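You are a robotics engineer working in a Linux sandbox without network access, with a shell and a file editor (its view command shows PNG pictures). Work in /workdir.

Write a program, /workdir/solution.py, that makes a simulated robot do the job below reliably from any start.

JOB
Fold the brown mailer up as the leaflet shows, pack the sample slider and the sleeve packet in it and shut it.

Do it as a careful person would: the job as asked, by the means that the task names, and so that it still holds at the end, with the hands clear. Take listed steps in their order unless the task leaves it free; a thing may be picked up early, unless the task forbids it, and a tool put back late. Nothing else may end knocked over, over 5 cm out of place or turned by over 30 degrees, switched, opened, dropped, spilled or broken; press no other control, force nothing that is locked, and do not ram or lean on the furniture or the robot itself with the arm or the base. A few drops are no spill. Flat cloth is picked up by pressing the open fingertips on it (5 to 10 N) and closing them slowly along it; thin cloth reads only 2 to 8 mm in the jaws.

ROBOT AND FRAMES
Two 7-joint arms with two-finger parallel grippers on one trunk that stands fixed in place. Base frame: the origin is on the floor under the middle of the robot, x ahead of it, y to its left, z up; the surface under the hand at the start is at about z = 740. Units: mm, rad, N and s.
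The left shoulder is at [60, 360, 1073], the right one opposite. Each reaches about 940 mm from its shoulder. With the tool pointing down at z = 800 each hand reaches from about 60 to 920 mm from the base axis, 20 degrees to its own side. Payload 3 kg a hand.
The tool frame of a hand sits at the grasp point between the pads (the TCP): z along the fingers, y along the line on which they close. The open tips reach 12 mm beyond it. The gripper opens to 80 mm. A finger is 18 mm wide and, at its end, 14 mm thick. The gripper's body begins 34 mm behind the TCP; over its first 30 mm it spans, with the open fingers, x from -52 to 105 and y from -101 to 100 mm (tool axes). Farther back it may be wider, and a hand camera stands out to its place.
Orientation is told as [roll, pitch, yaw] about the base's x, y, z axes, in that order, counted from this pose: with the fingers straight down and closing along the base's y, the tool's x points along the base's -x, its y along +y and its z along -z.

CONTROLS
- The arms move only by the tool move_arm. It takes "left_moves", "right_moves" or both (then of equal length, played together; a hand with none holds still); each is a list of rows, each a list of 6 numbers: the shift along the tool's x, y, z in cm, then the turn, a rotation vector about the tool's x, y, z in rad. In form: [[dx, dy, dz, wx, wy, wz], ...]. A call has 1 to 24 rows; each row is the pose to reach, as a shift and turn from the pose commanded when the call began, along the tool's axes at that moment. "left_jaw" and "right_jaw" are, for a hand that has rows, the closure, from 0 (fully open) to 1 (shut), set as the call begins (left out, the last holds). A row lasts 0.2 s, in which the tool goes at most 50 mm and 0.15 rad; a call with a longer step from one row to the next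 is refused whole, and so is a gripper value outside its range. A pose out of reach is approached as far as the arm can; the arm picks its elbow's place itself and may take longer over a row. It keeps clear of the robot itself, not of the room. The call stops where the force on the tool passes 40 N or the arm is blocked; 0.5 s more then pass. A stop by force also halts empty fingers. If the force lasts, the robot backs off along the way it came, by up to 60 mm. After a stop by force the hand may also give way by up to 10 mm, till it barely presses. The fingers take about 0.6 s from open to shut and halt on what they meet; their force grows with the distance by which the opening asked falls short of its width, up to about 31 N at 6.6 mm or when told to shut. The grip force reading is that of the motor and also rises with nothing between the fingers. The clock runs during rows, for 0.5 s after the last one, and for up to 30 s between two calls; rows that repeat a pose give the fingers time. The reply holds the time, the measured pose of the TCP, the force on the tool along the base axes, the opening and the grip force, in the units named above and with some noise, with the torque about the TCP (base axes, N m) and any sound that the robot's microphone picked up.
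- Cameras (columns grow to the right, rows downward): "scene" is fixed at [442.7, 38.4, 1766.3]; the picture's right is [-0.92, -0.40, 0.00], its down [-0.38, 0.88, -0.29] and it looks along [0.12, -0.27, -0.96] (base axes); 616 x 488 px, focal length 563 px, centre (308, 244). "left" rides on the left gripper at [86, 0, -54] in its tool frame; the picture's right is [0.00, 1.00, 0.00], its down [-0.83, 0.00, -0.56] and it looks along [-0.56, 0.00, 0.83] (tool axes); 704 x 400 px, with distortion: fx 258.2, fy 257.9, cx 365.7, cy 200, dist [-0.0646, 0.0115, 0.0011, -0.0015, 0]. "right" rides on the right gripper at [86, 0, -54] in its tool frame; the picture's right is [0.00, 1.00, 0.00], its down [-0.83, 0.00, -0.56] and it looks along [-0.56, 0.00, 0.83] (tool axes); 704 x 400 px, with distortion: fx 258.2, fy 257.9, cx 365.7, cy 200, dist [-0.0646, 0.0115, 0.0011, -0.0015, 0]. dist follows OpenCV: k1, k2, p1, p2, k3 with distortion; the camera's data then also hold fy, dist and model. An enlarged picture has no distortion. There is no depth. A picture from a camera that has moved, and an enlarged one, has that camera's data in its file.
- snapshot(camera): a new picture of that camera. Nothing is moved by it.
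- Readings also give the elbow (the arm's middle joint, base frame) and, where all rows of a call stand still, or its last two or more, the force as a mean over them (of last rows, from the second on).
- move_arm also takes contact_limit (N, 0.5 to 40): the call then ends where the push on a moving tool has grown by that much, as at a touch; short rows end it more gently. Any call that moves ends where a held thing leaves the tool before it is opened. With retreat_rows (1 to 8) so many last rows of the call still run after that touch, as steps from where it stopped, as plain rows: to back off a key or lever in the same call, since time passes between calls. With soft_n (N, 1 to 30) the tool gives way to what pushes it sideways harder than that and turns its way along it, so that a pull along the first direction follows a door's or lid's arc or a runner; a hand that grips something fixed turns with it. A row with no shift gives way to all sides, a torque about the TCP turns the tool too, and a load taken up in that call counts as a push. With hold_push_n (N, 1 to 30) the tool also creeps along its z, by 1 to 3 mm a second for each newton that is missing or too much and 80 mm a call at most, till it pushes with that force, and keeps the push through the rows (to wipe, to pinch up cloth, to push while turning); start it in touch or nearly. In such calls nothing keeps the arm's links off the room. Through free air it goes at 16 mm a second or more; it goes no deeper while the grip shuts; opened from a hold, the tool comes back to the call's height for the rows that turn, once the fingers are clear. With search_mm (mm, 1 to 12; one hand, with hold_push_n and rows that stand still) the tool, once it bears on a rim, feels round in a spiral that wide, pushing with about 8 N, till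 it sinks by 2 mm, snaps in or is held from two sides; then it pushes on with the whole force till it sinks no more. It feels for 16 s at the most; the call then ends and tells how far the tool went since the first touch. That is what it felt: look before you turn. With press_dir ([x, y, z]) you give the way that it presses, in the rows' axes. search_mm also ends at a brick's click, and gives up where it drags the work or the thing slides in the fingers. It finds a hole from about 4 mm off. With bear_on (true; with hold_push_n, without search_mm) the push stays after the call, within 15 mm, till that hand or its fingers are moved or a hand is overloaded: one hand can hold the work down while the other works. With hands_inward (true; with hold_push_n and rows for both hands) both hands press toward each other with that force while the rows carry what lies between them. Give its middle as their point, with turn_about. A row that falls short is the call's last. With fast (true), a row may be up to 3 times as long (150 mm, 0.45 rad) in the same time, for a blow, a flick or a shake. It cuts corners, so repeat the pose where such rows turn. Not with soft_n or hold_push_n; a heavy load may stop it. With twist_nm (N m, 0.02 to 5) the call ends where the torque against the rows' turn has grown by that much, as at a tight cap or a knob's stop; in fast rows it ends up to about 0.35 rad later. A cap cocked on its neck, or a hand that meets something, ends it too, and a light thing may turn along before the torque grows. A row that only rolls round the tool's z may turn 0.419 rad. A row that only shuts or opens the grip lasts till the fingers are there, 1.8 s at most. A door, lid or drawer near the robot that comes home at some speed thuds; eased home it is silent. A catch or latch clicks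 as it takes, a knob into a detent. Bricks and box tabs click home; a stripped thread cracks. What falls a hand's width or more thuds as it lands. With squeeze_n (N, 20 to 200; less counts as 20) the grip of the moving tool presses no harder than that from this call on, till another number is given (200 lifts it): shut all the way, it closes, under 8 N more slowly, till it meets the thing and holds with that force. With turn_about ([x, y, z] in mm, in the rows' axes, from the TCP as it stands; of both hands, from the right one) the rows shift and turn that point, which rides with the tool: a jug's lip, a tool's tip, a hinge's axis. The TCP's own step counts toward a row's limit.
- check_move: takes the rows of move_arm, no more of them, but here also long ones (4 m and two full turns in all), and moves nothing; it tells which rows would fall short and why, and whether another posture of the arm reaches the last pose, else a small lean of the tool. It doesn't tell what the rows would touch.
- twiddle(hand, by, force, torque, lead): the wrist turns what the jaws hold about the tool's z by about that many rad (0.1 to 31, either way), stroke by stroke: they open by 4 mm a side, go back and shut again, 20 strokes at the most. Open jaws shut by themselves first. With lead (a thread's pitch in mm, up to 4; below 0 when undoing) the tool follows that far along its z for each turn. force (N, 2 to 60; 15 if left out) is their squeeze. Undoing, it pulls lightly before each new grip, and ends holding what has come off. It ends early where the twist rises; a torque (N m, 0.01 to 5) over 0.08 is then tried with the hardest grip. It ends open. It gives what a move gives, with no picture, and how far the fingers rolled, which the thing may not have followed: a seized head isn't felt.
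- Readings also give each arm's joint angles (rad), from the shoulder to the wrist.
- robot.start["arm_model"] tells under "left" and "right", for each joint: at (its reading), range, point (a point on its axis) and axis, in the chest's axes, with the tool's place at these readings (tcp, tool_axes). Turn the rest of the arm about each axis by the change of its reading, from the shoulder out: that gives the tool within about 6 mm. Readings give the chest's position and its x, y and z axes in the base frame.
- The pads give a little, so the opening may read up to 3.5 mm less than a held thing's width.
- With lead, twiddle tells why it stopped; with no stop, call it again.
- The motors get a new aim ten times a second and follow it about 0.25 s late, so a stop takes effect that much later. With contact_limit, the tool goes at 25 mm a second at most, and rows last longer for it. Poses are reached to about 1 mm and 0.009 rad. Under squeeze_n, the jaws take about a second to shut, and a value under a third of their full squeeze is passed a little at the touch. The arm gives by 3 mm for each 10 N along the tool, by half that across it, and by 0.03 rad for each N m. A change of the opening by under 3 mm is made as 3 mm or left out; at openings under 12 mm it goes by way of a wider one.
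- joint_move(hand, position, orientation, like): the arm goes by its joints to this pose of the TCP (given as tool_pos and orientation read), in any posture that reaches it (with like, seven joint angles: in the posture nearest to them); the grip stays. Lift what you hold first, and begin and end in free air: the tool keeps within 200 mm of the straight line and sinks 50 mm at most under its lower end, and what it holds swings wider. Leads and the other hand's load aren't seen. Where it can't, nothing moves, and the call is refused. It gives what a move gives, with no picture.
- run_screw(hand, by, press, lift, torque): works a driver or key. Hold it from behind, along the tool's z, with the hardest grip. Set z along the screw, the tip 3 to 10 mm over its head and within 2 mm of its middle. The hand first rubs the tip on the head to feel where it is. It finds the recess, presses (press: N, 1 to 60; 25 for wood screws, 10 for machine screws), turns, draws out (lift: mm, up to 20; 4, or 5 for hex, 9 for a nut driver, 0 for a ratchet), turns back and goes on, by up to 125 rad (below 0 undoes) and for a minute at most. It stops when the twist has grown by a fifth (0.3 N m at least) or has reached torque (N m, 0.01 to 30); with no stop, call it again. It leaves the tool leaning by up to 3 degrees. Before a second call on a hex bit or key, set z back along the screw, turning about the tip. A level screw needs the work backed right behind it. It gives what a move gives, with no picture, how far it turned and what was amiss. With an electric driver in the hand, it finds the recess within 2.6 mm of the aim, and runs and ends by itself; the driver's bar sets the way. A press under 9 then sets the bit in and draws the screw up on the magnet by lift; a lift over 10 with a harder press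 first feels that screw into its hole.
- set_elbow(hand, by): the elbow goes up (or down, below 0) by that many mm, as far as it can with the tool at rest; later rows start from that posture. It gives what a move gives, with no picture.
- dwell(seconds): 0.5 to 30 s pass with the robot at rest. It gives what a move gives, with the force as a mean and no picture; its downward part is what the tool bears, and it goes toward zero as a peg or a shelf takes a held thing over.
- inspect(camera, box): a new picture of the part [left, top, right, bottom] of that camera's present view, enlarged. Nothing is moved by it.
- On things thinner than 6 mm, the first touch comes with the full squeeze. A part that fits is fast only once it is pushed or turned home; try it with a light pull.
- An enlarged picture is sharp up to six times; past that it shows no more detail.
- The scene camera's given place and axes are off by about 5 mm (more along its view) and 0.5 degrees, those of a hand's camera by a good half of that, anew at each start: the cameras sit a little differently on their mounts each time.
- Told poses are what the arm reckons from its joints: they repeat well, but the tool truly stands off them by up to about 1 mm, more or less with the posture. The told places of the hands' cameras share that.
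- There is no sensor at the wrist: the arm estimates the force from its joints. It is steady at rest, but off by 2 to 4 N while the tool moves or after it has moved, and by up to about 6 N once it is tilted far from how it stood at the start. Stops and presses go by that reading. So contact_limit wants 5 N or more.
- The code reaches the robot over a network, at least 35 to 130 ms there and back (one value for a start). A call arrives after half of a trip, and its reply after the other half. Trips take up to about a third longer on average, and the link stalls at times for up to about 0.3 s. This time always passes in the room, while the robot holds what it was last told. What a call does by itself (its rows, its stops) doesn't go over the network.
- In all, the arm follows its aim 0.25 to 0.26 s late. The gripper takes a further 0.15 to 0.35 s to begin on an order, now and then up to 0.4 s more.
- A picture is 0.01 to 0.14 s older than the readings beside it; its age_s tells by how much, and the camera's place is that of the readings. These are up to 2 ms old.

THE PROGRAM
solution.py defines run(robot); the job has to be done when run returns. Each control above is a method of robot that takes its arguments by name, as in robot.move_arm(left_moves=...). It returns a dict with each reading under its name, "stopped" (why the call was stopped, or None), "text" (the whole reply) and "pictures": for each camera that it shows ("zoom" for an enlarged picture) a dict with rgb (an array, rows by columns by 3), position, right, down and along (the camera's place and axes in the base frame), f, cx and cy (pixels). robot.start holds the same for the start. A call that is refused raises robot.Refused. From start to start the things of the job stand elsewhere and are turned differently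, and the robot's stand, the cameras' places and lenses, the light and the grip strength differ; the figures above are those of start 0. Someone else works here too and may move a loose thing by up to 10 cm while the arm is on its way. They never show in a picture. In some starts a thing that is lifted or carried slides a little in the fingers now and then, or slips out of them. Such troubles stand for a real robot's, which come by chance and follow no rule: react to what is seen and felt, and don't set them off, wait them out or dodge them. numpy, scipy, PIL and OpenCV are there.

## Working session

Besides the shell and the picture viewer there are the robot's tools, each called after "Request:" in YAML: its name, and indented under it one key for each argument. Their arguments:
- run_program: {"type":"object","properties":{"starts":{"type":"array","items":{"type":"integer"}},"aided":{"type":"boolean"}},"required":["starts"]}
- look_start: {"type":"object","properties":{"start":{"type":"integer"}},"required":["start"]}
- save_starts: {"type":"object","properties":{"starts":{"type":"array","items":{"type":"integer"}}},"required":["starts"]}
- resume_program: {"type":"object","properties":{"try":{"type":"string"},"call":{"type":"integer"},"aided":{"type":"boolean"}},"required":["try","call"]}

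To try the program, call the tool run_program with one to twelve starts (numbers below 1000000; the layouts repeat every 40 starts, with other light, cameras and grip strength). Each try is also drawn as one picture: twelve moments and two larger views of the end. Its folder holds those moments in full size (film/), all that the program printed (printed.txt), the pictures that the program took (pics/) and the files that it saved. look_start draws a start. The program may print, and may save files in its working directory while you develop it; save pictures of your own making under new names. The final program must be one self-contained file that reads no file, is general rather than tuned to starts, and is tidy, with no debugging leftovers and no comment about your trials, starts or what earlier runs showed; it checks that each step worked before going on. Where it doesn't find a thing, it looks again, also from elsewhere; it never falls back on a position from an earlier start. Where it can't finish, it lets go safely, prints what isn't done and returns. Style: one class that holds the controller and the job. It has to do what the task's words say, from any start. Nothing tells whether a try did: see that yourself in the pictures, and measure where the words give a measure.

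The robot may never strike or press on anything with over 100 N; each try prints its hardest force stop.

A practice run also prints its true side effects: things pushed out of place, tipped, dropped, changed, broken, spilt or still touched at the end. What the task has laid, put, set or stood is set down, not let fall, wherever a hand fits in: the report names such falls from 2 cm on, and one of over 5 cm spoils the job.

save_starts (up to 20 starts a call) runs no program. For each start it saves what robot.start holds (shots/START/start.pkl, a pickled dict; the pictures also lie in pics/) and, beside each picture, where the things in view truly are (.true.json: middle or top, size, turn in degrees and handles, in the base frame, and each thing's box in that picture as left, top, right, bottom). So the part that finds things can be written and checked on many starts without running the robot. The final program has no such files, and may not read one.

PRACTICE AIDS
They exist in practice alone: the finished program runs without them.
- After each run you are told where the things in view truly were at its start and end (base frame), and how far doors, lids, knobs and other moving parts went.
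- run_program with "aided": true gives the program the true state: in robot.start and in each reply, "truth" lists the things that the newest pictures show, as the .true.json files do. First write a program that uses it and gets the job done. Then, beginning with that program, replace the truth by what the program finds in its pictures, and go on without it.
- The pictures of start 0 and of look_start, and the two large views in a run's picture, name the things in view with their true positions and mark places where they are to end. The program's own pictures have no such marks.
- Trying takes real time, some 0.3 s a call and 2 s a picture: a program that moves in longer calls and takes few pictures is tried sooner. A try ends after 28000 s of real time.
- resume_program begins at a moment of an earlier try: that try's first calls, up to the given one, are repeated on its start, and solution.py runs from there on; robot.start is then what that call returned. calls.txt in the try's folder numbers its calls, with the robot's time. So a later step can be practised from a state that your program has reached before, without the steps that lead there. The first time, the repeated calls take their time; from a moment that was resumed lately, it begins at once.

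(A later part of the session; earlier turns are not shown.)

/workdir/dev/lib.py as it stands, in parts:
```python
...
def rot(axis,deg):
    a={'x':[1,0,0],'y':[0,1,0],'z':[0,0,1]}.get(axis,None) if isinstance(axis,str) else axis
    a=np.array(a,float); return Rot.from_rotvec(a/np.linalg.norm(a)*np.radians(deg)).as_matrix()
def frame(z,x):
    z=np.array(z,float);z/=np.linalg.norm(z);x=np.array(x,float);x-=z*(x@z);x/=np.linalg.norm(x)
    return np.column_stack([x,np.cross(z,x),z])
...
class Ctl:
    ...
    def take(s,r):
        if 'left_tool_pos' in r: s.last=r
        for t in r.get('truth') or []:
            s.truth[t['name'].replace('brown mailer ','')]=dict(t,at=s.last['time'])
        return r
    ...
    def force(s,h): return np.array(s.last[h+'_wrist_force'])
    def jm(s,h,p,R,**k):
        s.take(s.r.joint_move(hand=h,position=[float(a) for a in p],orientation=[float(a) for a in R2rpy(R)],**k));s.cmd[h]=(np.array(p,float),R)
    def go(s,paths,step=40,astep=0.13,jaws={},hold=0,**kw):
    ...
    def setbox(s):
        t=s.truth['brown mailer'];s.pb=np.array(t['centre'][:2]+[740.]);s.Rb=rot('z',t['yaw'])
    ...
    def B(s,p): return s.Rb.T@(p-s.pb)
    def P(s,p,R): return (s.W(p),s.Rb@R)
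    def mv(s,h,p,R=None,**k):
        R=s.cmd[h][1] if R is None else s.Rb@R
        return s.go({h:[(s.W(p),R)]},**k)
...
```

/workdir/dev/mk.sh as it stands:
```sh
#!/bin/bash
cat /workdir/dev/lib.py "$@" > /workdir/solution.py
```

View /tmp/leaf.png

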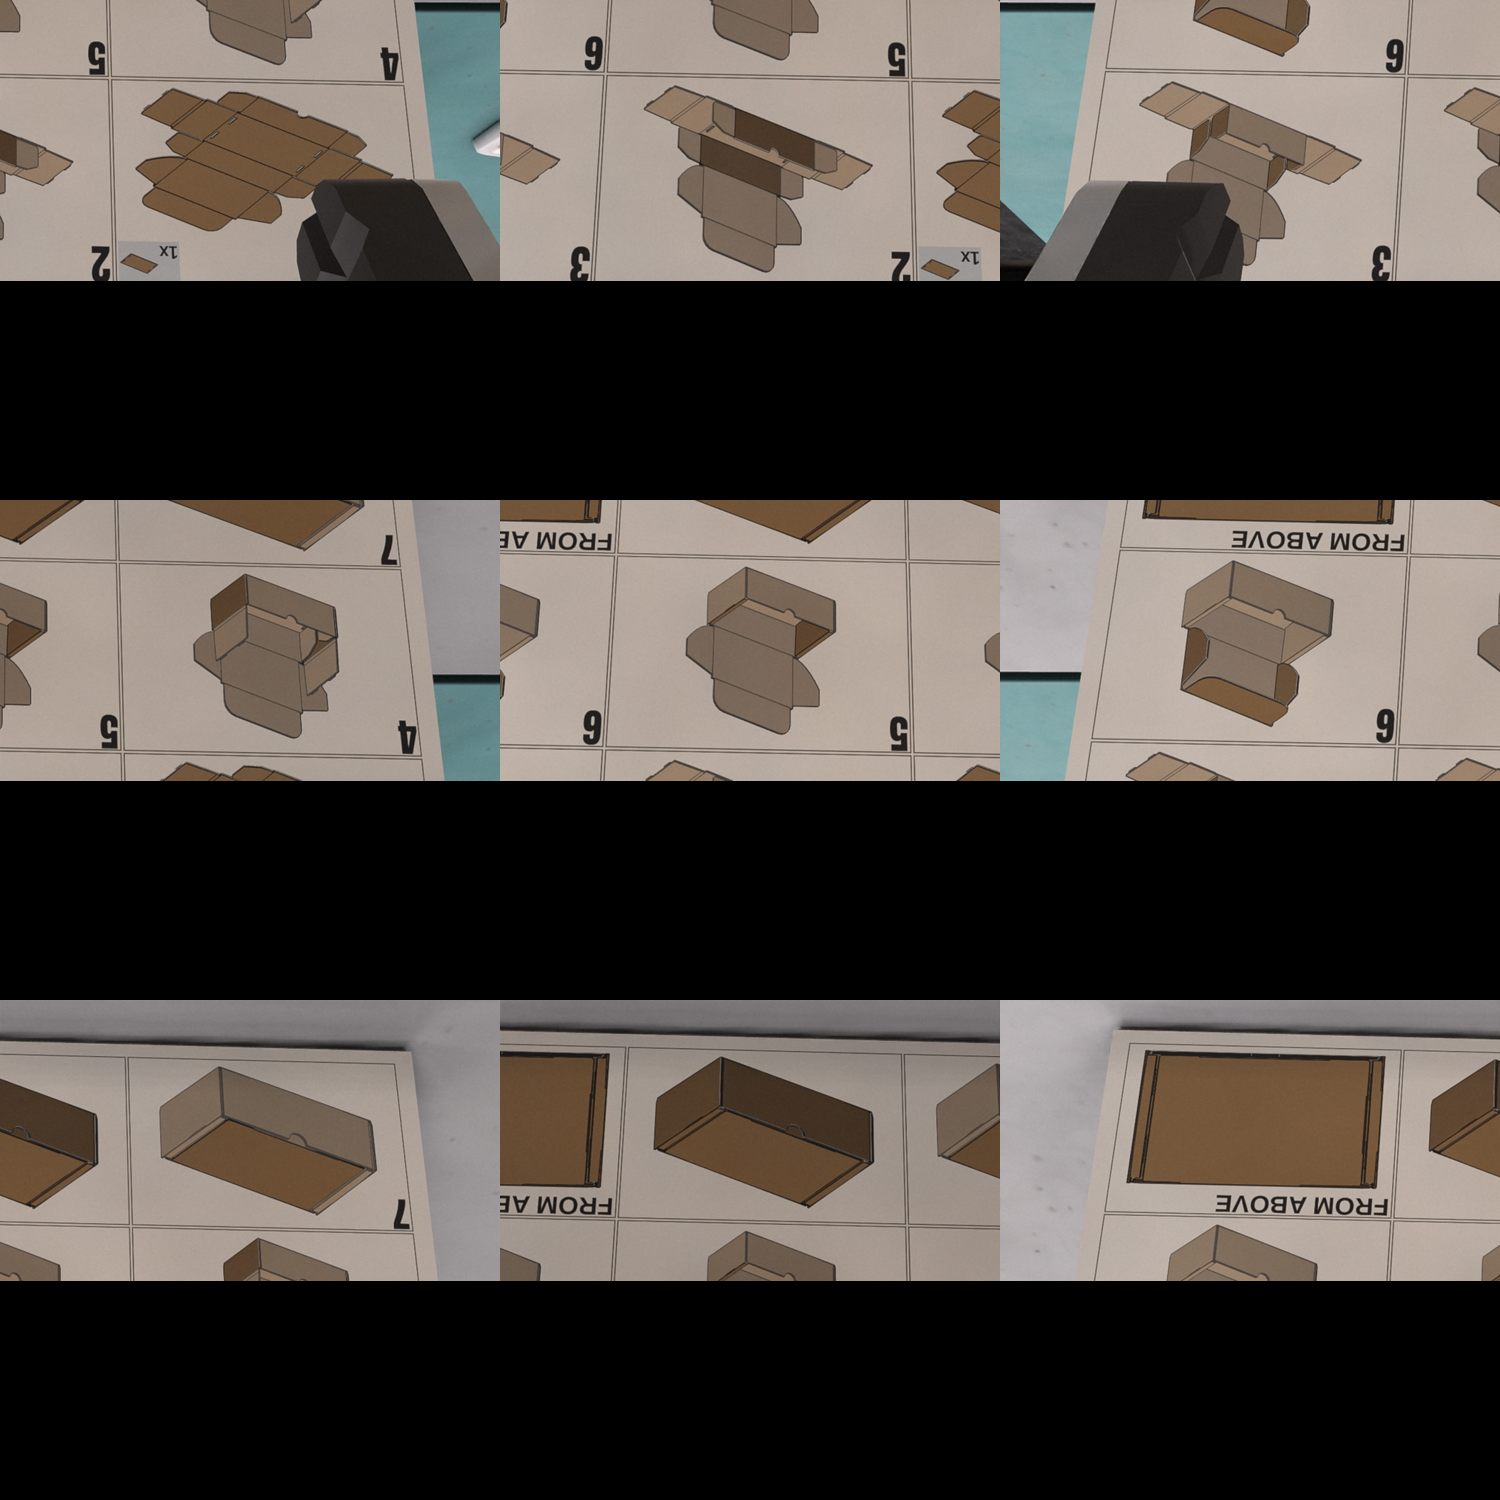

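```bash
cd /workdir; sed -n '/^def run/,$p' runs/014_start3/solution.py; echo ------; sed -n '/^def run/,$p' runs/015_start3/solution.py; cut -c1-260 runs/015_start3/printed.txt | head -40; cat runs/015_start3/calls.txt | head -42 | tr '\n' ';'
```

```text
def run(robot):
    c=Ctl(robot);c.setbox()
    FW=['front wall']
    Rv=frame([0,0,-1],[1,0,0])
    RL=frame([0.15,0,-1],[-1,0,0]) 
    c.jm('left',c.W([-75,5,120]),c.Rb@RL)
    c.jm('right',c.W([60,-85,120]),c.Rb@Rv)
    s=np.sign(-Rv[1,1])
    def at(y,z,phi):
        R=rot('x',phi)@Rv
        return c.P(np.array([60,y,z])-R@np.array([0,40*s,12.3]),R)
    c.go({'left':[c.P([-75,5,22],RL)],'right':[at(-122,10,3)]},jaws={'left':0,'right':0})
    c.mv('left',[-75,5,8],step=2,hold=2);c.show('press')
    def pt(a,push,r=62.3):
        t=np.radians(a)
        return at(-54-r*np.cos(t)+push,0.9+r*np.sin(t),3+min(3*a,35))
    for push in (5,7):
        c.go({'right':[at(-122,0.9,3)]},hold=1,step=3);c.show('down')
        c.go({'right':[pt(0,push)]},step=2);c.show(f'push',FW)
        c.go({'right':[pt(a,push) for a in (2,4,6,8,10,12,14)]},step=3);c.show(f'lift',FW)
        if c.truth['front wall']['now']>5: break
        c.go({'right':[at(-125,20,3)]})
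    else: return
    for a in (20,30,45,60):
        c.go({'right':[pt(a,push)]},hold=2,step=3);c.show(f'a{a}',FW)
    c.go({'right':[pt(a,push) for a in (50,40,30,20)]+[at(-135,20,30)]},step=5,hold=2);c.show('off',FW)
    c.take(robot.dwell(seconds=10));c.show('off',FW)
    RR=frame([0,0,-1],[0,-1,0])
    c.mv('right',[30,-140,120]);c.mv('right',[30,-140,120],RR)
    c.mv('left',[-75,5,40]);c.mv('left',[-40,130,22]);c.mv('left',[-40,130,11],step=2);c.show('moved',FW)
    def pt(a,push,r=62.3):
        t=np.radians(a)
        if a<=90: return [30,-54-r*np.cos(t)-9-1.5*np.sin(t)+push,12.8+r*np.sin(t)-10]
        r=52
        return [30,-54-r*np.cos(t)-8-1.5*np.sin(t),13+r*np.sin(t)-1.5*np.cos(t)]
    for top in (75,90,105,120,135,150,165):
        a0=max(c.truth['front wall']['now']-10,15)
        A=np.linspace(a0,top,8)
        c.go({'right':[c.P(pt(a,0),RR) for a in A]},step=10,hold=2);c.show(f'top {top}',FW)
        A=np.linspace(top,max(15,top-75),8)
        c.go({'right':[c.P(pt(a,0),RR) for a in A]},step=10,hold=2);c.show(f'  off',FW)
        c.take(robot.dwell(seconds=5));print(c.truth['front wall']['now'])
    c.take(robot.dwell(seconds=30));c.show('  30s',FW)
    robot.snapshot(camera='right');robot.snapshot(camera='scene')
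------
def run(robot):
    c=Ctl(robot);c.setbox()
    FW=['front wall']
    RR=frame([0,0,-1],[0,-1,0])
    RL=frame([0.0,0,-1],[-1,0,0]) 
    c.mv('right',[30,-150,120]);c.mv('right',[30,-150,120],RR,jaws={'right':1})
    c.mv('left',[-75,5,40],jaws={'left':1});c.mv('left',[-40,170,22],RL);c.mv('left',[-40,170,8],step=2);c.show('moved',FW)
    def pt(a,r=48):
        t=np.radians(a);phi=max(0,min(45,85-a))
        R=rot('x',phi)@RR
        q=np.array([30,-54-r*np.cos(t)-1.5*np.sin(t),1.5+r*np.sin(t)-1.5*np.cos(t)])
        return c.P(q-R@np.array([-8 if a<150 else -6,0,11.5]),R)
    c.go({'right':[c.P([30,-150,40],rot('x',45)@RR)]})
    for top in (75,90,105,120,135,150,165,175):
        c.setbox()
        a0=max(c.truth['front wall']['now']-8,15)
        A=np.linspace(a0,top,8)
        c.go({'right':[pt(a) for a in A]},step=10,hold=2);c.show(f'top {top}',FW)
        A=np.linspace(top,max(20,top*0.5-10),8)
        c.go({'right':[pt(a) for a in A]},step=10,hold=2);c.show(f'  off',FW)
    c.take(robot.dwell(seconds=30));c.show('  30s',FW)
    robot.snapshot(camera='right');robot.snapshot(camera='scene')
moved t=58.7 L [-40.1, 168.4, 15.2] e[-0.1, -1.6, 7.2] F[-6.9, -9.0, 29.5] g0 R [29.7, -149.9, 120.2] e[-0.3, 0.1, 0.2] F[0.5, 1.7, 1.8] g0 {'front wall': 23.4}
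top 75 t=67.7 L [-46.4, 144.4, 15.4] e[0.6, -0.1, 7.4] F[-4.4, -6.3, 29.4] g0 R [30.6, -79.6, 56.8] e[0.6, -1.8, -0.6] F[1.6, -4.1, 0.7] g0 {'front wall': 73.1}
  off t=70.3 L [-46.4, 144.4, 15.4] e[0.6, -0.1, 7.4] F[-4.3, -6.5, 29.4] g0 R [30.5, -111.4, 24.5] e[0.5, -0.3, -0.3] F[-0.5, 0.7, 2.0] g0 {'front wall': 35.7}
top 90 t=73.6 L [-46.4, 143.6, 15.4] e[0.7, 0.1, 7.4] F[-3.8, -6.4, 29.0] g0 R [30.4, -64.4, 60.9] e[0.4, -0.9, -0.1] F[1.9, -4.5, 1.2] g0 {'front wall': 89.1}
  off t=77.2 L [-46.3, 143.7, 15.4] e[0.8, 0.2, 7.4] F[-4.2, -6.5, 29.3] g0 R [30.4, -107.9, 29.5] e[0.4, 0.1, -0.8] F[-0.6, 2.2, -0.6] g0 {'front wall': 44.2}
top 105 t=80.6 L [-47.2, 143.9, 15.4] e[0.8, 0.3, 7.4] F[-3.7, -5.8, 28.8] g0 R [29.8, -52.0, 59.7] e[-0.2, -1.0, -0.1] F[0.2, -4.0, 3.0] g0 {'front wall': 104.2}
  off t=84.0 L [-47.2, 144.0, 15.4] e[0.9, 0.4, 7.4] F[-3.4, -5.9, 28.9] g0 R [30.4, -104.3, 34.9] e[0.4, -0.3, -1.0] F[-1.7, 0.7, 0.3] g0 {'front wall': 52.4}
top 120 t=87.3 L [-47.4, 143.9, 15.4] e[0.6, 0.3, 7.4] F[-3.2, -5.3, 28.6] g0 R [30.7, -40.3, 54.5] e[0.7, -1.0, -0.8] F[-0.4, -3.9, 2.2] g0 {'front wall': 122.8}
  off t=90.5 L [-47.3, 143.9, 15.4] e[0.7, 0.3, 7.4] F[-3.3, -5.4, 28.5] g0 R [30.6, -99.3, 41.5] e[0.6, -0.2, -0.6] F[-0.0, 0.9, 1.3] g0 {'front wall': 62.5}
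top 135 t=93.7 L [-47.3, 144.2, 15.4] e[0.8, 0.6, 7.4] F[-2.8, -4.0, 28.1] g0 R [30.3, -32.0, 46.8] e[0.3, -2.8, -1.2] F[1.7, -7.7, 5.6] g0 {'front wall': 137.3}
  off t=96.8 L [-47.3, 144.2, 15.4] e[0.8, 0.6, 7.4] F[-2.7, -4.6, 28.5] g0 R [30.1, -93.4, 46.8] e[0.1, 0.1, -0.9] F[-0.7, 2.1, 0.1] g0 {'front wall': 70.7}
top 150 t=100.8 L [-48.8, 146.9, 15.5] e[-0.6, 4.3, 7.5] F[-2.2, 6.1, 24.0] g0 R [30.9, -24.2, 40.7] e[0.9, -5.0, 2.4] F[3.7, -17.3, 13.1] g0 {'front wall': 143.1}
  off t=104.8 L [-48.7, 146.9, 15.5] e[-0.5, 4.3, 7.5] F[-3.0, 5.2, 25.2] g0 R [30.3, -87.3, 52.1] e[0.3, -0.2, -0.3] F[-0.2, 0.0, -0.8] g0 {'front wall': 78.0}
  NOTE ['stopped in row 15 (right hand): the force on the tool passed its limit at 46 N (the readings are from after the stop); the commanded pose is now the measured one']
top 165 t=108.3 L [-48.0, 146.8, 15.6] e[0.0, 0.0, 0.0] F[-1.2, -1.9, 3.4] g0 R [31.2, -22.7, 43.7] e[0.0, 0.0, 0.0] F[0.2, -1.3, 8.3] g9 {'front wall': 140.4}
  NOTE ['stopped in row 4 (right hand): the force on the tool passed its limit at 40 N (the readings are from after the stop); the commanded pose is now the measured one']
  off t=109.5 L [-47.8, 146.2, 15.7] e[0.0, 0.0, 0.0] F[-0.5, -0.3, 2.9] g0 R [28.5, -13.5, 42.6] e[0.0, 0.0, 0.0] F[1.0, -0.7, 6.9] g0 {'front wall': 141.5}
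  NOTE ['stopped in row 8 (right hand): the force on the tool passed its limit at 52 N (the readings are from after the stop); the commanded pose is now the measured one']
top 175 t=111.5 L [-46.3, 129.7, 15.7] e[0.0, 0.0, 0.0] F[0.5, 0.1, 0.4] g0 R [29.5, -15.0, 41.6] e[0.0, 0.0, 0.0] F[-1.8, -2.2, 9.9] g0 {'front wall': 142.3}
  NOTE ['stopped in row 4 (right hand): the force on the tool passed its limit at 50 N (the readings are from after the stop); the commanded pose is now the measured one']
  off t=112.7 L [-46.6, 129.7, 15.7] e[0.0, 0.0, 0.0] F[-1.8, -1.6, 2.9] g0 R [29.1, -11.8, 41.9] e[0.0, 0.0, 0.0] F[-1.0, 0.5, 7.9] g0 {'front wall': 141.8}
  30s t=143.2 L [-46.4, 129.9, 15.7] e[0.2, 0.2, 0.0] F[-1.2, -1.3, 2.9] g0 R [29.1, -11.7, 41.8] e[0.0, 0.1, -0.1] F[-1.2, 0.3, 8.3] g0 {'front wall': 141.8}
1 2.1 s joint_move;2 4.7 s joint_move;3 6.0 s move_arm;4 8.5 s move_arm;5 10.1 s move_arm;6 11.8 s move_arm;7 17.0 s move_arm;8 18.6 s move_arm;9 20.8 s move_arm;10 22.8 s move_arm;11 26.7 s move_arm;12 28.3 s move_arm;13 30.1 s move_arm;14 32.2 s move_arm;15 34.4 s move_arm;16 38.9 s move_arm;17 49.5 s dwell;18 50.6 s move_arm;19 53.8 s move_arm;20 55.2 s move_arm;21 56.8 s move_arm;22 58.7 s move_arm;23 63.1 s move_arm;24 67.7 s move_arm;25 70.3 s move_arm;26 73.6 s move_arm;27 77.2 s move_arm;28 80.6 s move_arm;29 84.0 s move_arm;30 87.3 s move_arm;31 90.5 s move_arm;32 93.7 s move_arm;33 96.8 s move_arm;34 100.8 s move_arm;35 104.8 s move_arm;36 108.3 s move_arm;37 109.5 s move_arm;38 111.5 s move_arm;39 112.7 s move_arm;40 143.2 s dwell;41 143.3 s snapshot;42 143.4 s snapshot;
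```

```bash
cd /workdir; cat > dev/e3.py <<'EOF'
def run(robot):
    c=Ctl(robot);c.setbox()
    FW=['front wall']
    RR=frame([0,0,-1],[0,-1,0])
    def pt(a,r=48):
        t=np.radians(a);phi=max(0,min(45,85-a))
        R=rot('x',phi)@RR
        q=np.array([30,-54-r*np.cos(t)-1.5*np.sin(t),1.5+r*np.sin(t)-1.5*np.cos(t)])
        return c.P(q-R@np.array([-8,0,11.5]),R)
    def A(): return c.truth['front wall']['now']
    for top,hold,n in ((90,0,3),(90,30,1),(90,30,1),(120,0,1),(120,10,1),(120,30,1),(135,0,1),(135,30,1)):
      for i in range(n):
        c.go({'right':[pt(a) for a in np.linspace(top*0.5-10,top,8)]},step=10,hold=2);a1=A()
        if hold: c.take(robot.dwell(seconds=hold))
        a2=A();F=np.round(c.Rb.T@c.force('right'),1)
        c.go({'right':[pt(a) for a in np.linspace(top,top*0.5-10,8)]},step=10,hold=2)
        print(top,hold,a1,a2,F,'rest',A(),np.round(c.Rb.T@c.force('right'),1))
EOF
dev/mk.sh dev/e3.py
```

```text
(no output)
```

Request:
resume_program:
  try: "runs/015_start3"
  call: 27
  aided: true

```text
start 3: the program ran to its end; ended at 278 s after 25 calls; force stops 0; side effects: sample box lid is still touched; picture: runs/017_start3/film.png
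truly, at the start (base frame, mm): brown mailer middle [489.0, -90.0, 741.0], turned -85.0 degrees; sample slider middle [486.0, 279.0, 749.0], turned 120.0 degrees; brown mailer inside top [493.0, -90.0, 743.0], turned -85.0 degrees; sleeve packet middle [628.0, -354.0, 749.0], turned -131.0 degrees; brown mailer right wall top middle [503.0, -249.0, 741.0], turned to 0.0 degrees (shut 90.0, open 0.0); brown mailer right outer wall middle [500.0, -215.0, 741.0], turned to -0.0 degrees (shut 90.0, open 0.0); brown mailer right inner wall middle [506.0, -283.0, 741.0], turned to 0.0 degrees (shut 90.0, open 0.0); brown mailer right front ear middle [415.0, -210.0, 741.0], turned to -0.0 degrees (shut 90.0, open 0.0); brown mailer left back ear middle [564.0, 30.0, 741.0], turned to 0.0 degrees (shut 90.0, open 0.0); brown mailer left lid wing middle [650.0, 29.0, 741.0], turned to 0.0 degrees (shut 90.0, open 0.0); brown mailer left inner wall middle [473.0, 103.0, 741.0], turned to 0.0 degrees (shut 90.0, open 0.0); brown mailer left wall top middle [476.0, 69.0, 741.0], turned to 0.0 degrees (shut 90.0, open 0.0); brown mailer right back ear middle [583.0, -196.0, 741.0], turned to 0.0 degrees (shut 90.0, open 0.0); brown mailer left outer wall middle [479.0, 35.0, 741.0], turned to -0.0 degrees (shut 90.0, open 0.0); brown mailer front wall middle [404.0, -97.0, 741.0], turned to 0.0 degrees (shut 90.0, open 0.0); brown mailer back wall middle [575.0, -83.0, 741.0], turned to -0.0 degrees (shut 90.0, open 0.0)
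truly, at the end (base frame, mm): brown mailer middle [521.0, -91.0, 742.0], turned -85.0 degrees; sample slider middle [486.0, 279.0, 749.0], turned 120.0 degrees; brown mailer inside top [525.0, -91.0, 743.0], turned -85.0 degrees; sleeve packet middle [628.0, -354.0, 749.0], turned -131.0 degrees; brown mailer front wall middle [462.0, -97.0, 772.0], turned to 79.6 degrees (shut 90.0, open 0.0); brown mailer lid middle [690.0, -77.0, 741.0], turned to 0.1 degrees (shut 90.0, open 0.0); brown mailer left lid wing middle [681.0, 28.0, 742.0], turned to 1.2 degrees (shut 90.0, open 0.0); brown mailer back wall middle [607.0, -84.0, 741.0], turned to -0.1 degrees (shut 90.0, open 0.0); brown mailer left back ear middle [595.0, 29.0, 742.0], turned to 1.2 degrees (shut 90.0, open 0.0); brown mailer right front ear middle [472.0, -210.0, 771.0], turned to -0.0 degrees (shut 90.0, open 0.0); brown mailer tuck flap middle [770.0, -70.0, 742.0], turned to 0.1 degrees (shut 90.0, open 0.0); brown mailer right outer wall middle [532.0, -216.0, 742.0], turned to -0.0 degrees (shut 90.0, open 0.0); brown mailer left front ear middle [452.0, 17.0, 771.0], turned to -0.1 degrees (shut 90.0, open 0.0); brown mailer right lid wing middle [700.0, -181.0, 742.0], turned to 0.2 degrees (shut 90.0, open 0.0); brown mailer left outer wall middle [511.0, 33.0, 742.0], turned to 0.0 degrees (shut 90.0, open 0.0); brown mailer right wall top middle [535.0, -251.0, 742.0], turned to -0.0 degrees (shut 90.0, open 0.0)
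truly, parts that move: brown mailer right wall top turns from 90 (shut) to 0 (open) degrees: 0 at the start, -0.1 to 0 on the way, -0 at the end; brown mailer right outer wall turns from 90 (shut) to 0 (open) degrees: -0 at the start, -0 to 0.1 on the way, -0 at the end; brown mailer right inner wall turns from 90 (shut) to 0 (open) degrees: 0 at the start, 0 to 0 on the way, 0 at the end; brown mailer right front ear turns from 90 (shut) to 0 (open) degrees: -0 at the start, -0 to -0 on the way, -0 at the end; brown mailer left back ear turns from 90 (shut) to 0 (open) degrees: 0 at the start, 0 to 1.4 on the way, 1.2 at the end; brown mailer left lid wing turns from 90 (shut) to 0 (open) degrees: 0 at the start, 0 to 1.4 on the way, 1.2 at the end; brown mailer left inner wall turns from 90 (shut) to 0 (open) degrees: 0 at the start, 0 to 0 on the way, -0 at the end; brown mailer left wall top turns from 90 (shut) to 0 (open) degrees: 0 at the start, 0 to 0 on the way, 0 at the end
90 0 88.6 88.6 [ 1.1 -1.8  2. ] rest 46.7 [-0.9  1.9  0.4]
90 0 88.2 88.2 [ 0.7 -3.3  2.2] rest 48.0 [-1.6  2.1  1.3]
90 0 87.8 87.8 [-0.3 -1.3  1.6] rest 48.7 [-1.8  1.   0.4]
90 30 88.1 88.1 [ 0.8 -2.8  2.3] rest 50.5 [ 0.4  0.5 -0.1]
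90 30 87.8 87.8 [-1.2 -2.5  0.4] rest 50.5 [-1.8  2.8  0.3]
120 0 118.9 118.9 [-0.5 -2.7  1.1] rest 60.5 [-1.2 -0.1 -0.7]
120 10 118.9 118.9 [-1.7 -4.1  2.3] rest 69.9 [-0.4  2.   2. ]
120 30 119.3 119.1 [ 0.2 -2.6  2.3] rest 70.2 [-0.6  2.6  2.4]
135 0 133.7 133.7 [ 1.  -1.1  2.1] rest 74.0 [1.1 2.1 0. ]
135 30 134.2 134.1 [ 0.6 -1.7  3.5] rest 79.6 [0.1 1.3 0.2]
```

```bash
cd /workdir; tail -1 runs/017_start3/calls.txt; cat > dev/e3.py <<'EOF'
def run(robot):
    c=Ctl(robot);c.setbox()
    RR=frame([0,0,-1],[0,-1,0]);RL=frame([0.2,0,-1],[-1,0,0]) 
    c.mv('right',[70,-100,110]);c.mv('left',[-40,140,40]);c.mv('left',[-80,65,30],RL);c.mv('left',[-80,65,10],step=2)
    c.mv('right',[70,-20,110]);c.mv('right',[70,-20,60])
    def pt(a,r=52):
        t=np.radians(a)
        q=np.array([70,-54-r*np.cos(t)+1.5*np.sin(t),1.5+r*np.sin(t)+1.5*np.cos(t)])
        return c.P(q-RR@np.array([8,0,11.5]),RR)
    def A(): return c.truth['front wall']['now']
    for top,hold in ((70,0),(70,10),(60,0),(60,10),(45,0),(45,10),(30,0),(30,10),(5,0),(5,10)):
        c.go({'right':[pt(a) for a in np.linspace(88,top,8)]},step=10,hold=2);a1=A()
        if hold: c.take(robot.dwell(seconds=hold))
        a2=A();F=np.round(c.Rb.T@c.force('right'),1)
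        c.go({'right':[pt(a) for a in np.linspace(top,88,8)]},step=10,hold=2)
        print(top,hold,a1,a2,F,'rest',A(),np.round(c.Rb.T@c.force('right'),1))
EOF
dev/mk.sh dev/e3.py
python - <<'EOF'
import json,glob
S={}
for k in range(40):
    for f in glob.glob(f'/workdir/shots/{k}/pics/*.true.json'):
        d=json.load(open(f))
        d=d if isinstance(d,list) else d.get('things',d)
        for t in d:
            if 'size' in t: S.setdefault(t['name'],set()).add(tuple(sorted(round(x) for x in t['size'])))
for k,v in S.items(): print(k,list(v)[:6])
EOF
```

```text
52 277.7 s move_arm
brown mailer [(3, 108, 186)]
sample slider [(18, 44, 90)]
brown mailer inside [(81, 142)]
sleeve packet [(19, 44, 70)]
leaflet [(193, 265, 420)]
notebook [(13, 155, 210)]
```

Request:
resume_program:
  try: "runs/017_start3"
  call: 52
  aided: true

```text
start 3: the program ran to its end; ended at 397 s after 31 calls; force stops 1, the hardest at 44 N; side effects: sample box back is still touched; picture: runs/018_start3/film.png
truly, at the start (base frame, mm): brown mailer middle [489.0, -90.0, 741.0], turned -85.0 degrees; sample slider middle [486.0, 279.0, 749.0], turned 120.0 degrees; brown mailer inside top [493.0, -90.0, 743.0], turned -85.0 degrees; sleeve packet middle [628.0, -354.0, 749.0], turned -131.0 degrees; brown mailer right wall top middle [503.0, -249.0, 741.0], turned to 0.0 degrees (shut 90.0, open 0.0); brown mailer right outer wall middle [500.0, -215.0, 741.0], turned to -0.0 degrees (shut 90.0, open 0.0); brown mailer right inner wall middle [506.0, -283.0, 741.0], turned to 0.0 degrees (shut 90.0, open 0.0); brown mailer right front ear middle [415.0, -210.0, 741.0], turned to -0.0 degrees (shut 90.0, open 0.0); brown mailer left back ear middle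 [564.0, 30.0, 741.0], turned to 0.0 degrees (shut 90.0, open 0.0); brown mailer left lid wing middle [650.0, 29.0, 741.0], turned to 0.0 degrees (shut 90.0, open 0.0); brown mailer left inner wall middle [473.0, 103.0, 741.0], turned to 0.0 degrees (shut 90.0, open 0.0); brown mailer left wall top middle [476.0, 69.0, 741.0], turned to 0.0 degrees (shut 90.0, open 0.0); brown mailer right back ear middle [583.0, -196.0, 741.0], turned to 0.0 degrees (shut 90.0, open 0.0); brown mailer left outer wall middle [479.0, 35.0, 741.0], turned to -0.0 degrees (shut 90.0, open 0.0); brown mailer front wall middle [404.0, -97.0, 741.0], turned to 0.0 degrees (shut 90.0, open 0.0); brown mailer back wall middle [575.0, -83.0, 741.0], turned to -0.0 degrees (shut 90.0, open 0.0)
truly, at the end (base frame, mm): brown mailer middle [511.0, -90.0, 742.0], turned -84.0 degrees; brown mailer inside top [515.0, -89.0, 743.0], turned -84.0 degrees; sleeve packet middle [628.0, -354.0, 749.0], turned -131.0 degrees; brown mailer left back ear middle [583.0, 32.0, 742.0], turned to 1.0 degrees (shut 90.0, open 0.0); brown mailer right front ear middle [441.0, -211.0, 754.0], turned to -0.0 degrees (shut 90.0, open 0.0); brown mailer back wall middle [596.0, -81.0, 741.0], turned to -0.0 degrees (shut 90.0, open 0.0); brown mailer left outer wall middle [498.0, 35.0, 742.0], turned to 0.1 degrees (shut 90.0, open 0.0); brown mailer right outer wall middle [524.0, -214.0, 742.0], turned to 0.0 degrees (shut 90.0, open 0.0); brown mailer front wall middle [429.0, -98.0, 754.0], turned to 23.8 degrees (shut 90.0, open 0.0); brown mailer left lid wing middle [669.0, 33.0, 742.0], turned to 1.1 degrees (shut 90.0, open 0.0); brown mailer left wall top middle [494.0, 69.0, 742.0], turned to -0.0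 degrees (shut 90.0, open 0.0); brown mailer right wall top middle [527.0, -249.0, 742.0], turned to -0.0 degrees (shut 90.0, open 0.0); brown mailer lid middle [679.0, -72.0, 741.0], turned to 0.0 degrees (shut 90.0, open 0.0); brown mailer left inner wall middle [491.0, 103.0, 742.0], turned to -0.0 degrees (shut 90.0, open 0.0); brown mailer right inner wall middle [531.0, -283.0, 742.0], turned to -0.0 degrees (shut 90.0, open 0.0); brown mailer right back ear middle [606.0, -194.0, 742.0], turned to 0.1 degrees (shut 90.0, open 0.0)
truly, parts that move: brown mailer right wall top turns from 90 (shut) to 0 (open) degrees: 0 at the start, -0.1 to 0 on the way, -0 at the end; brown mailer right outer wall turns from 90 (shut) to 0 (open) degrees: -0 at the start, -0 to -0 on the way, 0 at the end; brown mailer right inner wall turns from 90 (shut) to 0 (open) degrees: 0 at the start, 0 to 0 on the way, -0 at the end; brown mailer right front ear turns from 90 (shut) to 0 (open) degrees: -0 at the start, -0 to -0 on the way, -0 at the end; brown mailer left back ear turns from 90 (shut) to 0 (open) degrees: 0 at the start, 0 to 1.3 on the way, 1 at the end; brown mailer left lid wing turns from 90 (shut) to 0 (open) degrees: 0 at the start, 0 to 1.3 on the way, 1.1 at the end; brown mailer left inner wall turns from 90 (shut) to 0 (open) degrees: 0 at the start, 0 to 0 on the way, -0 at the end; brown mailer left wall top turns from 90 (shut) to 0 (open) degrees: 0 at the start, 0 to 0 on the way, -0 at the end
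  NOTE ['stopped in row 9 (left hand): the force on the tool passed its limit at 44 N (the readings are from after the stop); the commanded pose is now the measured one']
70 0 74.2 74.2 [0.  2.8 1.8] rest 74.2 [ 0.2 -2.2  1.3]
70 10 73.9 73.9 [-0.4  1.7  0.1] rest 73.9 [ 0.5 -0.1 -0.4]
60 0 64.0 64.0 [-1.1  1.7  0.7] rest 64.0 [-0.3 -2.3  0.4]
60 10 64.0 64.1 [0.5 1.9 1.7] rest 64.1 [-0.6 -2.   1.2]
45 0 48.7 48.7 [0.8 3.2 1.9] rest 63.8 [2.7 0.5 0.2]
45 10 48.9 49.0 [-1.2  1.6  1.9] rest 63.8 [ 0.3 -0.3 -0.1]
30 0 33.2 33.2 [1.4 1.3 3.2] rest 56.9 [1.  0.1 0.3]
30 10 33.4 33.6 [0.5 1.9 1.8] rest 53.0 [-0.6 -1.6  1.2]
5 0 5.4 5.4 [1.3 2.4 3.2] rest 28.9 [ 2.2 -1.3  0.8]
5 10 4.7 4.7 [-1.4  0.8  3.3] rest 23.8 [-0.1 -0.3  0.8]
```

```bash
cd /workdir; cat > dev/rep.py <<'EOF'
"Rough local replica: card blank + two free hands, same calls as the robot (aided), for designing motions."
import numpy as np, mujoco, pickle, copy
from scipy.spatial.transform import Rotation as Rot
from scipy.spatial import ConvexHull
from PIL import Image, ImageDraw
R0=np.diag([-1.,1.,-1.])
def rect(x0,x1,y0,y1): return [(x0,y0),(x1,y0),(x1,y1),(x0,y1)]
P={} # name: parent, hinge point, axis, length, outline
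P['floor']=(None,None,None,0,rect(-93.3,93.3,-54,54))
P['front wall']=('floor',(0,-54),(-1,0,0),180,rect(-90,90,-116.3,-54))
P['back wall']=('floor',(0,54),(1,0,0),180,rect(-90,90,54,117))
P['lid']=('back wall',(0,117),(1,0,0),164,rect(-82,82,117,221.5))
P['tuck flap']=('lid',(0,221.5),(1,0,0),156,[(-78,221.5),(78,221.5),(78,260),(73,273),(60,278),(-60,278),(-73,273),(-78,260)])
for n,s in (('right',1),('left',-1)):
    m=lambda L,t=1:[(s*x,t*y) for x,y in L]
    ear=[(90,57.2),(139.6,57.2),(139.6,100),(115,113.5),(90,115)]
    P[n+' front ear']=('front wall',(s*90,0),(0,-s,0),58,m(ear,-1))
    P[n+' back ear']=('back wall',(s*90,0),(0,-s,0),58,m(ear))
    P[n+' outer wall']=('floor',(s*93.3,0),(0,-s,0),108,m(rect(93.3,156.3,-55.5,55.5)))
    P[n+' wall top']=(n+' outer wall',(s*156.3,0),(0,-s,0),103,m(rect(156.3,163.1,-51.3,51.3)))
    P[n+' inner wall']=(n+' wall top',(s*163.1,0),(0,-s,0),103,m([(163.1,-51.3),(163.1,51.3),(224,50),(224,-50)]))
    P[n+' lid wing']=('lid',(s*82,0),(0,-s,0),96,m([(82,119),(100,124),(115,138),(136.5,163),(136.5,195),(120,208),(82,215)]))
def box(x0,x1,y0,y1,z0,z1): return [(x,y,z) for x in(x0,x1) for y in(y0,y1) for z in(z0,z1)]
def ring(r,z): return [(r*np.cos(a),r*np.sin(a),z) for a in np.linspace(0,6.283,12,endpoint=False)]
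HAND={'palm':box(-20,20,-98,98,-34,-35)+box(-27,27,-101,101,-55,-56)+box(-31,31,-101,101,-92,-100),
 'block':box(-52,-25,-15,15,-80,-43),'cam':box(79,105,-16,16,-80,-52),'mount':box(25,80,-12,12,-95,-75),
 'wrist':ring(45,-100)+ring(50,-150)+ring(50,-290)}
def finger(s): return {'tip':box(-8.9,8.9,0,s*13,-5.5,9.5)+box(-6.5,6.5,0,s*11,11.9,12),'shank':box(-9,9,s*1.5,s*13,-5.6,-5.5)+box(-10.5,10.5,s*1.5,s*24,-34,-24)}
K=0.15/61*57.3/180  # N m / rad / mm
class Refused(Exception): pass
class Rep:
    Refused=Refused
    def __init__(s,pos=(520,0),yaw=-90,mu=0.6,pad=1.0,card=0.5,k=K,items=()):
        s.V={};A=[]
        def mesh(n,v):
            v=np.array(v,float)/1000;s.V[n]=v;A.append(f'<mesh name="{n}" vertex="{" ".join("%.5f"%x for x in v.ravel())}"/>')
        def body(n):
            par,h,ax,L,o=P[n];mesh(n,[(x,y,z) for x,y in o for z in(-1.5,1.5)])
            j='<freejoint name="floor"/>' if par is None else f'<joint name="{n}" pos="{h[0]/1e3} {h[1]/1e3} 0" axis="{ax[0]} {ax[1]} {ax[2]}" range="-12 178" stiffness="{k*L}" frictionloss="{k*L*0.138}" damping="{k*L*0.03}" armature="2e-5" solreffriction="0.004 1" solimpfriction="0.999 0.9999 0.001" solreflimit="0.004 1"/>'
            at=f'pos="{pos[0]/1e3} {pos[1]/1e3} 0.7415" euler="0 0 {yaw}"' if par is None else ''
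            return f'<body name="{n}" {at}>{j}<geom name="{n}" type="mesh" mesh="{n}" density="150" friction="{card} 0 0"/>'+''.join(body(c) for c in P if P[c][0]==n)+'</body>'
        W=body('floor');E=AC=''
        for h in('left','right'):
            g=''
            for n,v in HAND.items(): mesh(h+' '+n,v);g+=f'<geom name="{h} {n}" type="mesh" mesh="{h} {n}" friction="0.5 0 0" mass="0"/>'
            for f,sg in(('a',1),('b',-1)):
                g+=f'<body gravcomp="1"><joint name="{h}{f}" type="slide" axis="0 {sg} 0" range="0 0.04" damping="60" armature="0.5"/>'
                for n,v in finger(sg).items(): mesh(f'{h} {n}{f}',v);g+=f'<geom name="{h} {n}{f}" type="mesh" mesh="{h} {n}{f}" friction="{pad if n=="tip" else 0.6} 0 0" mass="0.02"/>'
                g+='</body>'
            W+=f'<body name="{h}" gravcomp="1"><inertial pos="0 0 0" mass="2" diaginertia="0.02 0.02 0.02"/>'+''.join(f'<joint name="{h}{i}" type="slide" axis="{a}" stiffness="2800" damping="200"/>' for i,a in enumerate(('1 0 0','0 1 0','0 0 1')))+f'<joint name="{h}r" type="ball" stiffness="33" damping="2"/>{g}</body>'
            E+=f'<joint joint1="{h}a" joint2="{h}b" solref="0.004 1"/>';AC+=f'<position name="{h}" joint="{h}a" kp="18800" forcerange="-62 62"/>'
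        for n,size,p,yw in items:
            mesh(n,box(*[v for a in size for v in(-a/2,a/2)]));W+=f'<body name="{n}" pos="{p[0]/1e3} {p[1]/1e3} {.74+size[2]/2e3}" euler="0 0 {yw}"><freejoint/><geom name="{n}" type="mesh" mesh="{n}" mass="0.04" friction="0.5 0 0"/></body>'
        s.items=[i[0] for i in items]
        s.xml=f'<mujoco><option timestep="0.002" integrator="implicitfast" cone="elliptic" impratio="10"/><default><geom solref="0.005 1" solimp="0.99 0.999 0.001"/></default><asset>{"".join(A)}</asset><worldbody><geom name="table" type="plane" size="2 2 1" pos="0 0 0.74" friction="{mu} 0 0"/>{W}</worldbody><equality>{E}</equality><actuator>{AC}</actuator></mujoco>'
        s.m=mujoco.MjModel.from_xml_string(s.xml);s.d=mujoco.MjData(s.m)
        s.names=[n for n in P if n!='floor'];s.qa=np.array([s.m.joint(n).qposadr[0] for n in s.names])
        s.cmd={};s.jaw={};s.log={};s.film=[];s.verbose=True;s.latched={}
        for h,y in(('left',500),('right',-500)):
            s.aim(h,np.array([400,y,1100.]),R0);a=s.m.joint(h+'0').qposadr[0];s.d.qpos[a:a+7]=s.m.qpos_spring[a:a+7]
            s.d.qpos[a+7:a+9]=0.04;s.jaw[h]=0.04;s.d.actuator(h).ctrl=0.04
        s.run(0.1);s.start=s.reply()
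    def aim(s,h,p,R):
        a=s.m.joint(h+'0').qposadr[0];s.m.qpos_spring[a:a+3]=p/1e3;q=Rot.from_matrix(R).as_quat();s.m.qpos_spring[a+3:a+7]=[q[3],*q[:3]];s.cmd[h]=(p,R)
    def run(s,T):
        m,d=s.m,s.d;f=np.zeros(6)
        for i in range(int(round(T/0.02))):
            for h in s.jaw: c=d.actuator(h).ctrl;c[0]+=np.clip(s.jaw[h]-c[0],-.0014,.0014)
            mujoco.mj_step(m,d,10)
            q=np.degrees(d.qpos[s.qa]);q0=np.degrees(m.qpos_spring[s.qa])
            for lo,hi,r in((np.minimum(0.555*(q-23.4),q-23.4),q+31,1),(np.minimum(0.63*(q-20.5),q-20.5),q+27,0.02/3)):
                q0=q0+r*(np.clip(q0,lo,hi)-q0)
            m.qpos_spring[s.qa]=np.radians(q0)
            if i%3==0:
                F={}
                for k in range(d.ncon):
                    a,b=m.geom(d.contact.geom1[k]).name,m.geom(d.contact.geom2[k]).name
                    if 'table' in(a,b) and (a in P or b in P): continue
                    mujoco.mj_contactForce(m,d,k,f);key=(a,b) if b in P or b=='table' else (b,a);F[key]=F.get(key,0)+f[0]
                for key,v in F.items():
                    if v>0.15: s.log[key]=max(s.log.get(key,0),v)
    def pose(s,h): b=s.d.body(h);return b.xpos*1e3,b.xmat.reshape(3,3).copy()
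    def reply(s):
        r={'time':s.d.time,'stopped':None,'text':'','pictures':{}}
        for h in s.jaw:
            p,R=s.pose(h);r[h+'_tool_pos']=p.tolist();r[h+'_orientation']=Rot.from_matrix(R@R0).as_euler('xyz').tolist()
            r[h+'_wrist_force']=(2.8*(p-s.cmd[h][0])).tolist();r[h+'_finger_gap']=s.d.joint(h+'a').qpos[0]*2e3
        def th(n,b):
            M=s.d.body(b).xmat.reshape(3,3);return dict(name=n,centre=(s.d.body(b).xpos*1e3).tolist(),yaw=np.degrees(np.arctan2(M[1,0],M[0,0])))
        r['truth']=[th('brown mailer','floor')]+[th(n,n) for n in s.items]+[dict(name='brown mailer '+n,now=round(float(a),1)) for n,a in zip(s.names,np.degrees(s.d.qpos[s.qa]))]
        return r
    def slide(s,goal,T):
        a={h:s.cmd[h] for h in goal};n=max(1,int(round(T/0.04)))
        w={h:Rot.from_matrix(a[h][1].T@goal[h][1]).as_rotvec() for h in goal}
        for i in range(1,n+1):
            for h in goal: s.aim(h,a[h][0]+(goal[h][0]-a[h][0])*i/n,a[h][1]@Rot.from_rotvec(w[h]*i/n).as_matrix())
            s.run(0.04)
    def move_arm(s,**k):
        hs=[h for h in s.jaw if h+'_moves' in k];b=dict(s.cmd)
        for h in hs:
            if h+'_jaw' in k: s.jaw[h]=0.04*(1-k[h+'_jaw'])-(0.004 if k[h+'_jaw']>=1 else 0)
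        for i in range(len(k[hs[0]+'_moves'])):
            s.slide({h:(b[h][0]+b[h][1]@np.array(k[h+'_moves'][i][:3])*10,b[h][1]@Rot.from_rotvec(k[h+'_moves'][i][3:]).as_matrix()) for h in hs},0.2)
        s.run(0.5);return s.reply()
    def joint_move(s,hand,position,orientation,**k):
        s.slide({hand:(np.array(position),Rot.from_euler('xyz',orientation).as_matrix()@R0)},1.);s.run(.3);return s.reply()
    def dwell(s,seconds): s.run(seconds);return s.reply()
    def snapshot(s,camera): return s.reply()
    def contacts(s):
        t=', '.join(f'{a}|{b} {v:.1f}' for (a,b),v in s.log.items()).replace('right ','R.').replace('left ','L.').replace(' wall','');s.log={};return t
    def save(s,f,extra=None): pickle.dump((s.d.qpos.copy(),s.m.qpos_spring.copy(),s.d.ctrl.copy(),s.cmd,s.jaw,s.d.time,extra),open(f,'wb'))
    def load(s,f):
        q,qs,c,s.cmd,s.jaw,s.d.time,extra=pickle.load(open(f,'rb'));s.d.qpos[:]=q;s.m.qpos_spring[:]=qs;s.d.ctrl[:]=c;mujoco.mj_forward(s.m,s.d);s.start=s.reply();return extra
    def view(s,az,el,span=520,size=400,tag='',c=None):
        az,el=np.radians(az),np.radians(el);f=-np.array([-np.cos(el)*np.cos(az),np.cos(el)*np.sin(az),np.sin(el)])
        r=np.cross(f,[0,0,1.]);r/=np.linalg.norm(r);u=np.cross(r,f)
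        c=np.r_[s.d.body('floor').xpos[:2],.83] if c is None else np.array(c)/1e3
        img=np.full((size,size,3),235,np.uint8);zb=np.full((size,size),1e9);Y,X=np.mgrid[:size,:size]
        for n,v in s.V.items():
            b=s.d.body(s.m.geom(n).bodyid[0]);w=v@b.xmat.reshape(3,3).T+b.xpos-c
            q=np.stack([size/2+w@r*1e3*size/span,size/2-w@u*1e3*size/span,w@f],1);H=ConvexHull(w)
            col=np.array((200,150,90) if n in P else (60,200,60) if n in s.items else (90,120,220) if n[0]=='l' else (220,100,100),float)
            if 'ear' in n or 'wing' in n or 'tuck' in n: col=np.array([225,200,90.])
            if 'tip' in n: col*=.5
            for t,e in zip(H.simplices,H.equations):
                if e[:3]@f>-1e-4: continue
                a,b_,c_=q[t];lo=np.maximum(np.floor(q[t].min(0)[:2]).astype(int),0);hi=np.minimum(np.ceil(q[t].max(0)[:2]).astype(int)+1,size)
                if (hi<=lo).any(): continue
                sl=(slice(lo[1],hi[1]),slice(lo[0],hi[0]));x,y=X[sl]-a[0],Y[sl]-a[1];e1,e2=b_-a,c_-a;D=e1[0]*e2[1]-e1[1]*e2[0]
                if abs(D)<1e-6: continue
                l1=(x*e2[1]-y*e2[0])/D;l2=(y*e1[0]-x*e1[1])/D;z=a[2]+l1*e1[2]+l2*e2[2]
                k=(l1>=0)&(l2>=0)&(l1+l2<=1)&(z<zb[sl]);zb[sl][k]=z[k];img[sl][k]=col*(.62+.38*(e[:3]@(-.55*f+.7*u+.45*r)))
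        ed=(np.abs(np.diff(zb,axis=0,append=zb[-1:]))>.006)|(np.abs(np.diff(zb,axis=1,append=zb[:,-1:]))>.006);img[ed]//=2
        im=Image.fromarray(img);ImageDraw.Draw(im).text((3,3),tag,fill=(0,0,0));s.film.append(im)
    def sheet(s,f='/tmp/rep.png',cols=4):
        n=len(s.film);z=s.film[0].size[0];o=Image.new('RGB',(z*min(cols,n),z*((n+cols-1)//cols)),'white')
        for i,im in enumerate(s.film): o.paste(im,(i%cols*z,i//cols*z))
        o.save(f);s.film=[]
EOF
cat >> dev/lib.py <<'EOF'
    def note(s,tag,parts=None):
        l=s.last;A={k:v['now'] for k,v in s.truth.items() if 'now' in v and v['at']==l['time'] and (abs(v['now'])>2 if parts is None else any(p in k for p in parts))}
        sh=lambda k:k.replace('right ','R.').replace('left ','L.').replace(' wall','').replace(' flap','').replace('lid w','w')
        t=s.truth['brown mailer']
        print(f"[{tag}] t={l['time']:.0f} box={np.round(s.B(np.array(t['centre'])),1).tolist()},{t['yaw']:.1f}",*['%s F%s g%.0f'%(h[0].upper(),np.round(s.Rb.T@s.force(h)).astype(int).tolist(),l[h+'_finger_gap']) for h in('left','right')],' '.join(f'{sh(k)}={v:.0f}' for k,v in A.items()))
        if hasattr(s.r,'contacts'): print('      ',s.r.contacts())
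    def view(s,*a,**k):
        if hasattr(s.r,'view'): s.r.view(*a,**k)
EOF
cat > dev/e4.py <<'EOF'
def D(a): return np.radians(a)
def seesaw(c):
    Rv=frame([0,0,-1],[1,0,0])
    RL=frame([0.15,0,-1],[-1,0,0])
    c.jm('left',c.W([-75,5,120]),c.Rb@RL)
    c.jm('right',c.W([50,-85,120]),c.Rb@Rv)
    s=np.sign(-Rv[1,1])
    def at(y,z,phi):
        R=rot('x',phi)@Rv
        return c.P(np.array([50,y,z])-R@np.array([0,40*s,12.3]),R)
    c.go({'left':[c.P([-75,5,22],RL)],'right':[at(-122,10,3)]},jaws={'left':0,'right':0})
    c.mv('left',[-75,5,8],step=2,hold=2);c.note('press')
    def pt(a,push,r=62.3):
        return at(-54-r*np.cos(D(a))+push,0.9+r*np.sin(D(a)),3+min(3*a,35))
    c.go({'right':[at(-122,0.9,3)]},hold=1,step=3)
    c.go({'right':[pt(0,7)]},step=2)
    c.go({'right':[pt(a,7) for a in (2,4,6,8,10,12,14)]},step=3);c.note('lift');c.view(90,5,tag='lift')
    c.go({'right':[pt(a,7) for a in (20,30,45,60)]},step=5);c.note('60');c.view(90,5,tag='60')
def run(robot):
    c=Ctl(robot);c.setbox();seesaw(c)
EOF
cat > dev/t.sh <<'EOF'
#!/bin/bash
# run an experiment on the local replica
cd /workdir/dev; (cat lib.py "$@"; echo "
if __name__=='__main__':
    from rep import Rep
    r=Rep();t0=time.time();run(r);print('real %.0f s'%(time.time()-t0))
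    if r.film: r.sheet()") > /tmp/t.py; PYTHONPATH=/workdir/dev python /tmp/t.py
EOF
chmod +x dev/t.sh; dev/t.sh e4.py
```

```text
Traceback (most recent call last):
  File "/tmp/t.py", line 1, in <module>
    import numpy as np, json, cv2, time
ModuleNotFoundError: No module named 'cv2'
```

```bash
cd /workdir; echo $PYTHONPATH; sed -i 's#PYTHONPATH=/workdir/dev python#PYTHONPATH=/workdir/dev:$PYTHONPATH python#' dev/t.sh; dev/t.sh e4.py
```

```text
  NOTE ['']
  NOTE ['']
[press] t=6 box=[-0.0, -0.0, 1.5],-90.0 L F[0, 0, 22] g80 R F[0, 0, 0] g80 
       L.tipa|floor 6.0, L.tipb|floor 11.0, L.tipa|back 5.1
  NOTE ['']
  NOTE ['']
  NOTE ['']
[lift] t=13 box=[-0.3, 2.8, 1.5],-88.8 L F[-1, 3, 22] g80 R F[2, -7, 1] g80 front=14
       L.tipa|floor 6.2, L.tipb|floor 12.4, L.tipa|back 5.3, R.tipa|front 11.3
  NOTE ['']
[60] t=17 box=[-0.2, 2.9, 1.5],-88.8 L F[-1, 3, 22] g80 R F[0, 0, 0] g80 front=21
       L.tipa|floor 7.3, L.tipb|floor 11.5, R.tipa|front 7.4, L.tipa|back 6.6, L.palm|L.front ear 2.3, L.palm|front 2.9
real 3 s
```

```bash
cd /workdir; sed -i "s/notes=\[l for l in r\['text'\].split('\\\\n') if not l/notes=[l for l in r['text'].split('\\\\n') if l and not l/" dev/lib.py; grep -n "notes=" dev/lib.py
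```

```text
60:            notes=[l for l in r['text'].split('\n') if l and not l.startswith(('left_','right_','time','chest','left joints','right joints','stops so far'))]
```

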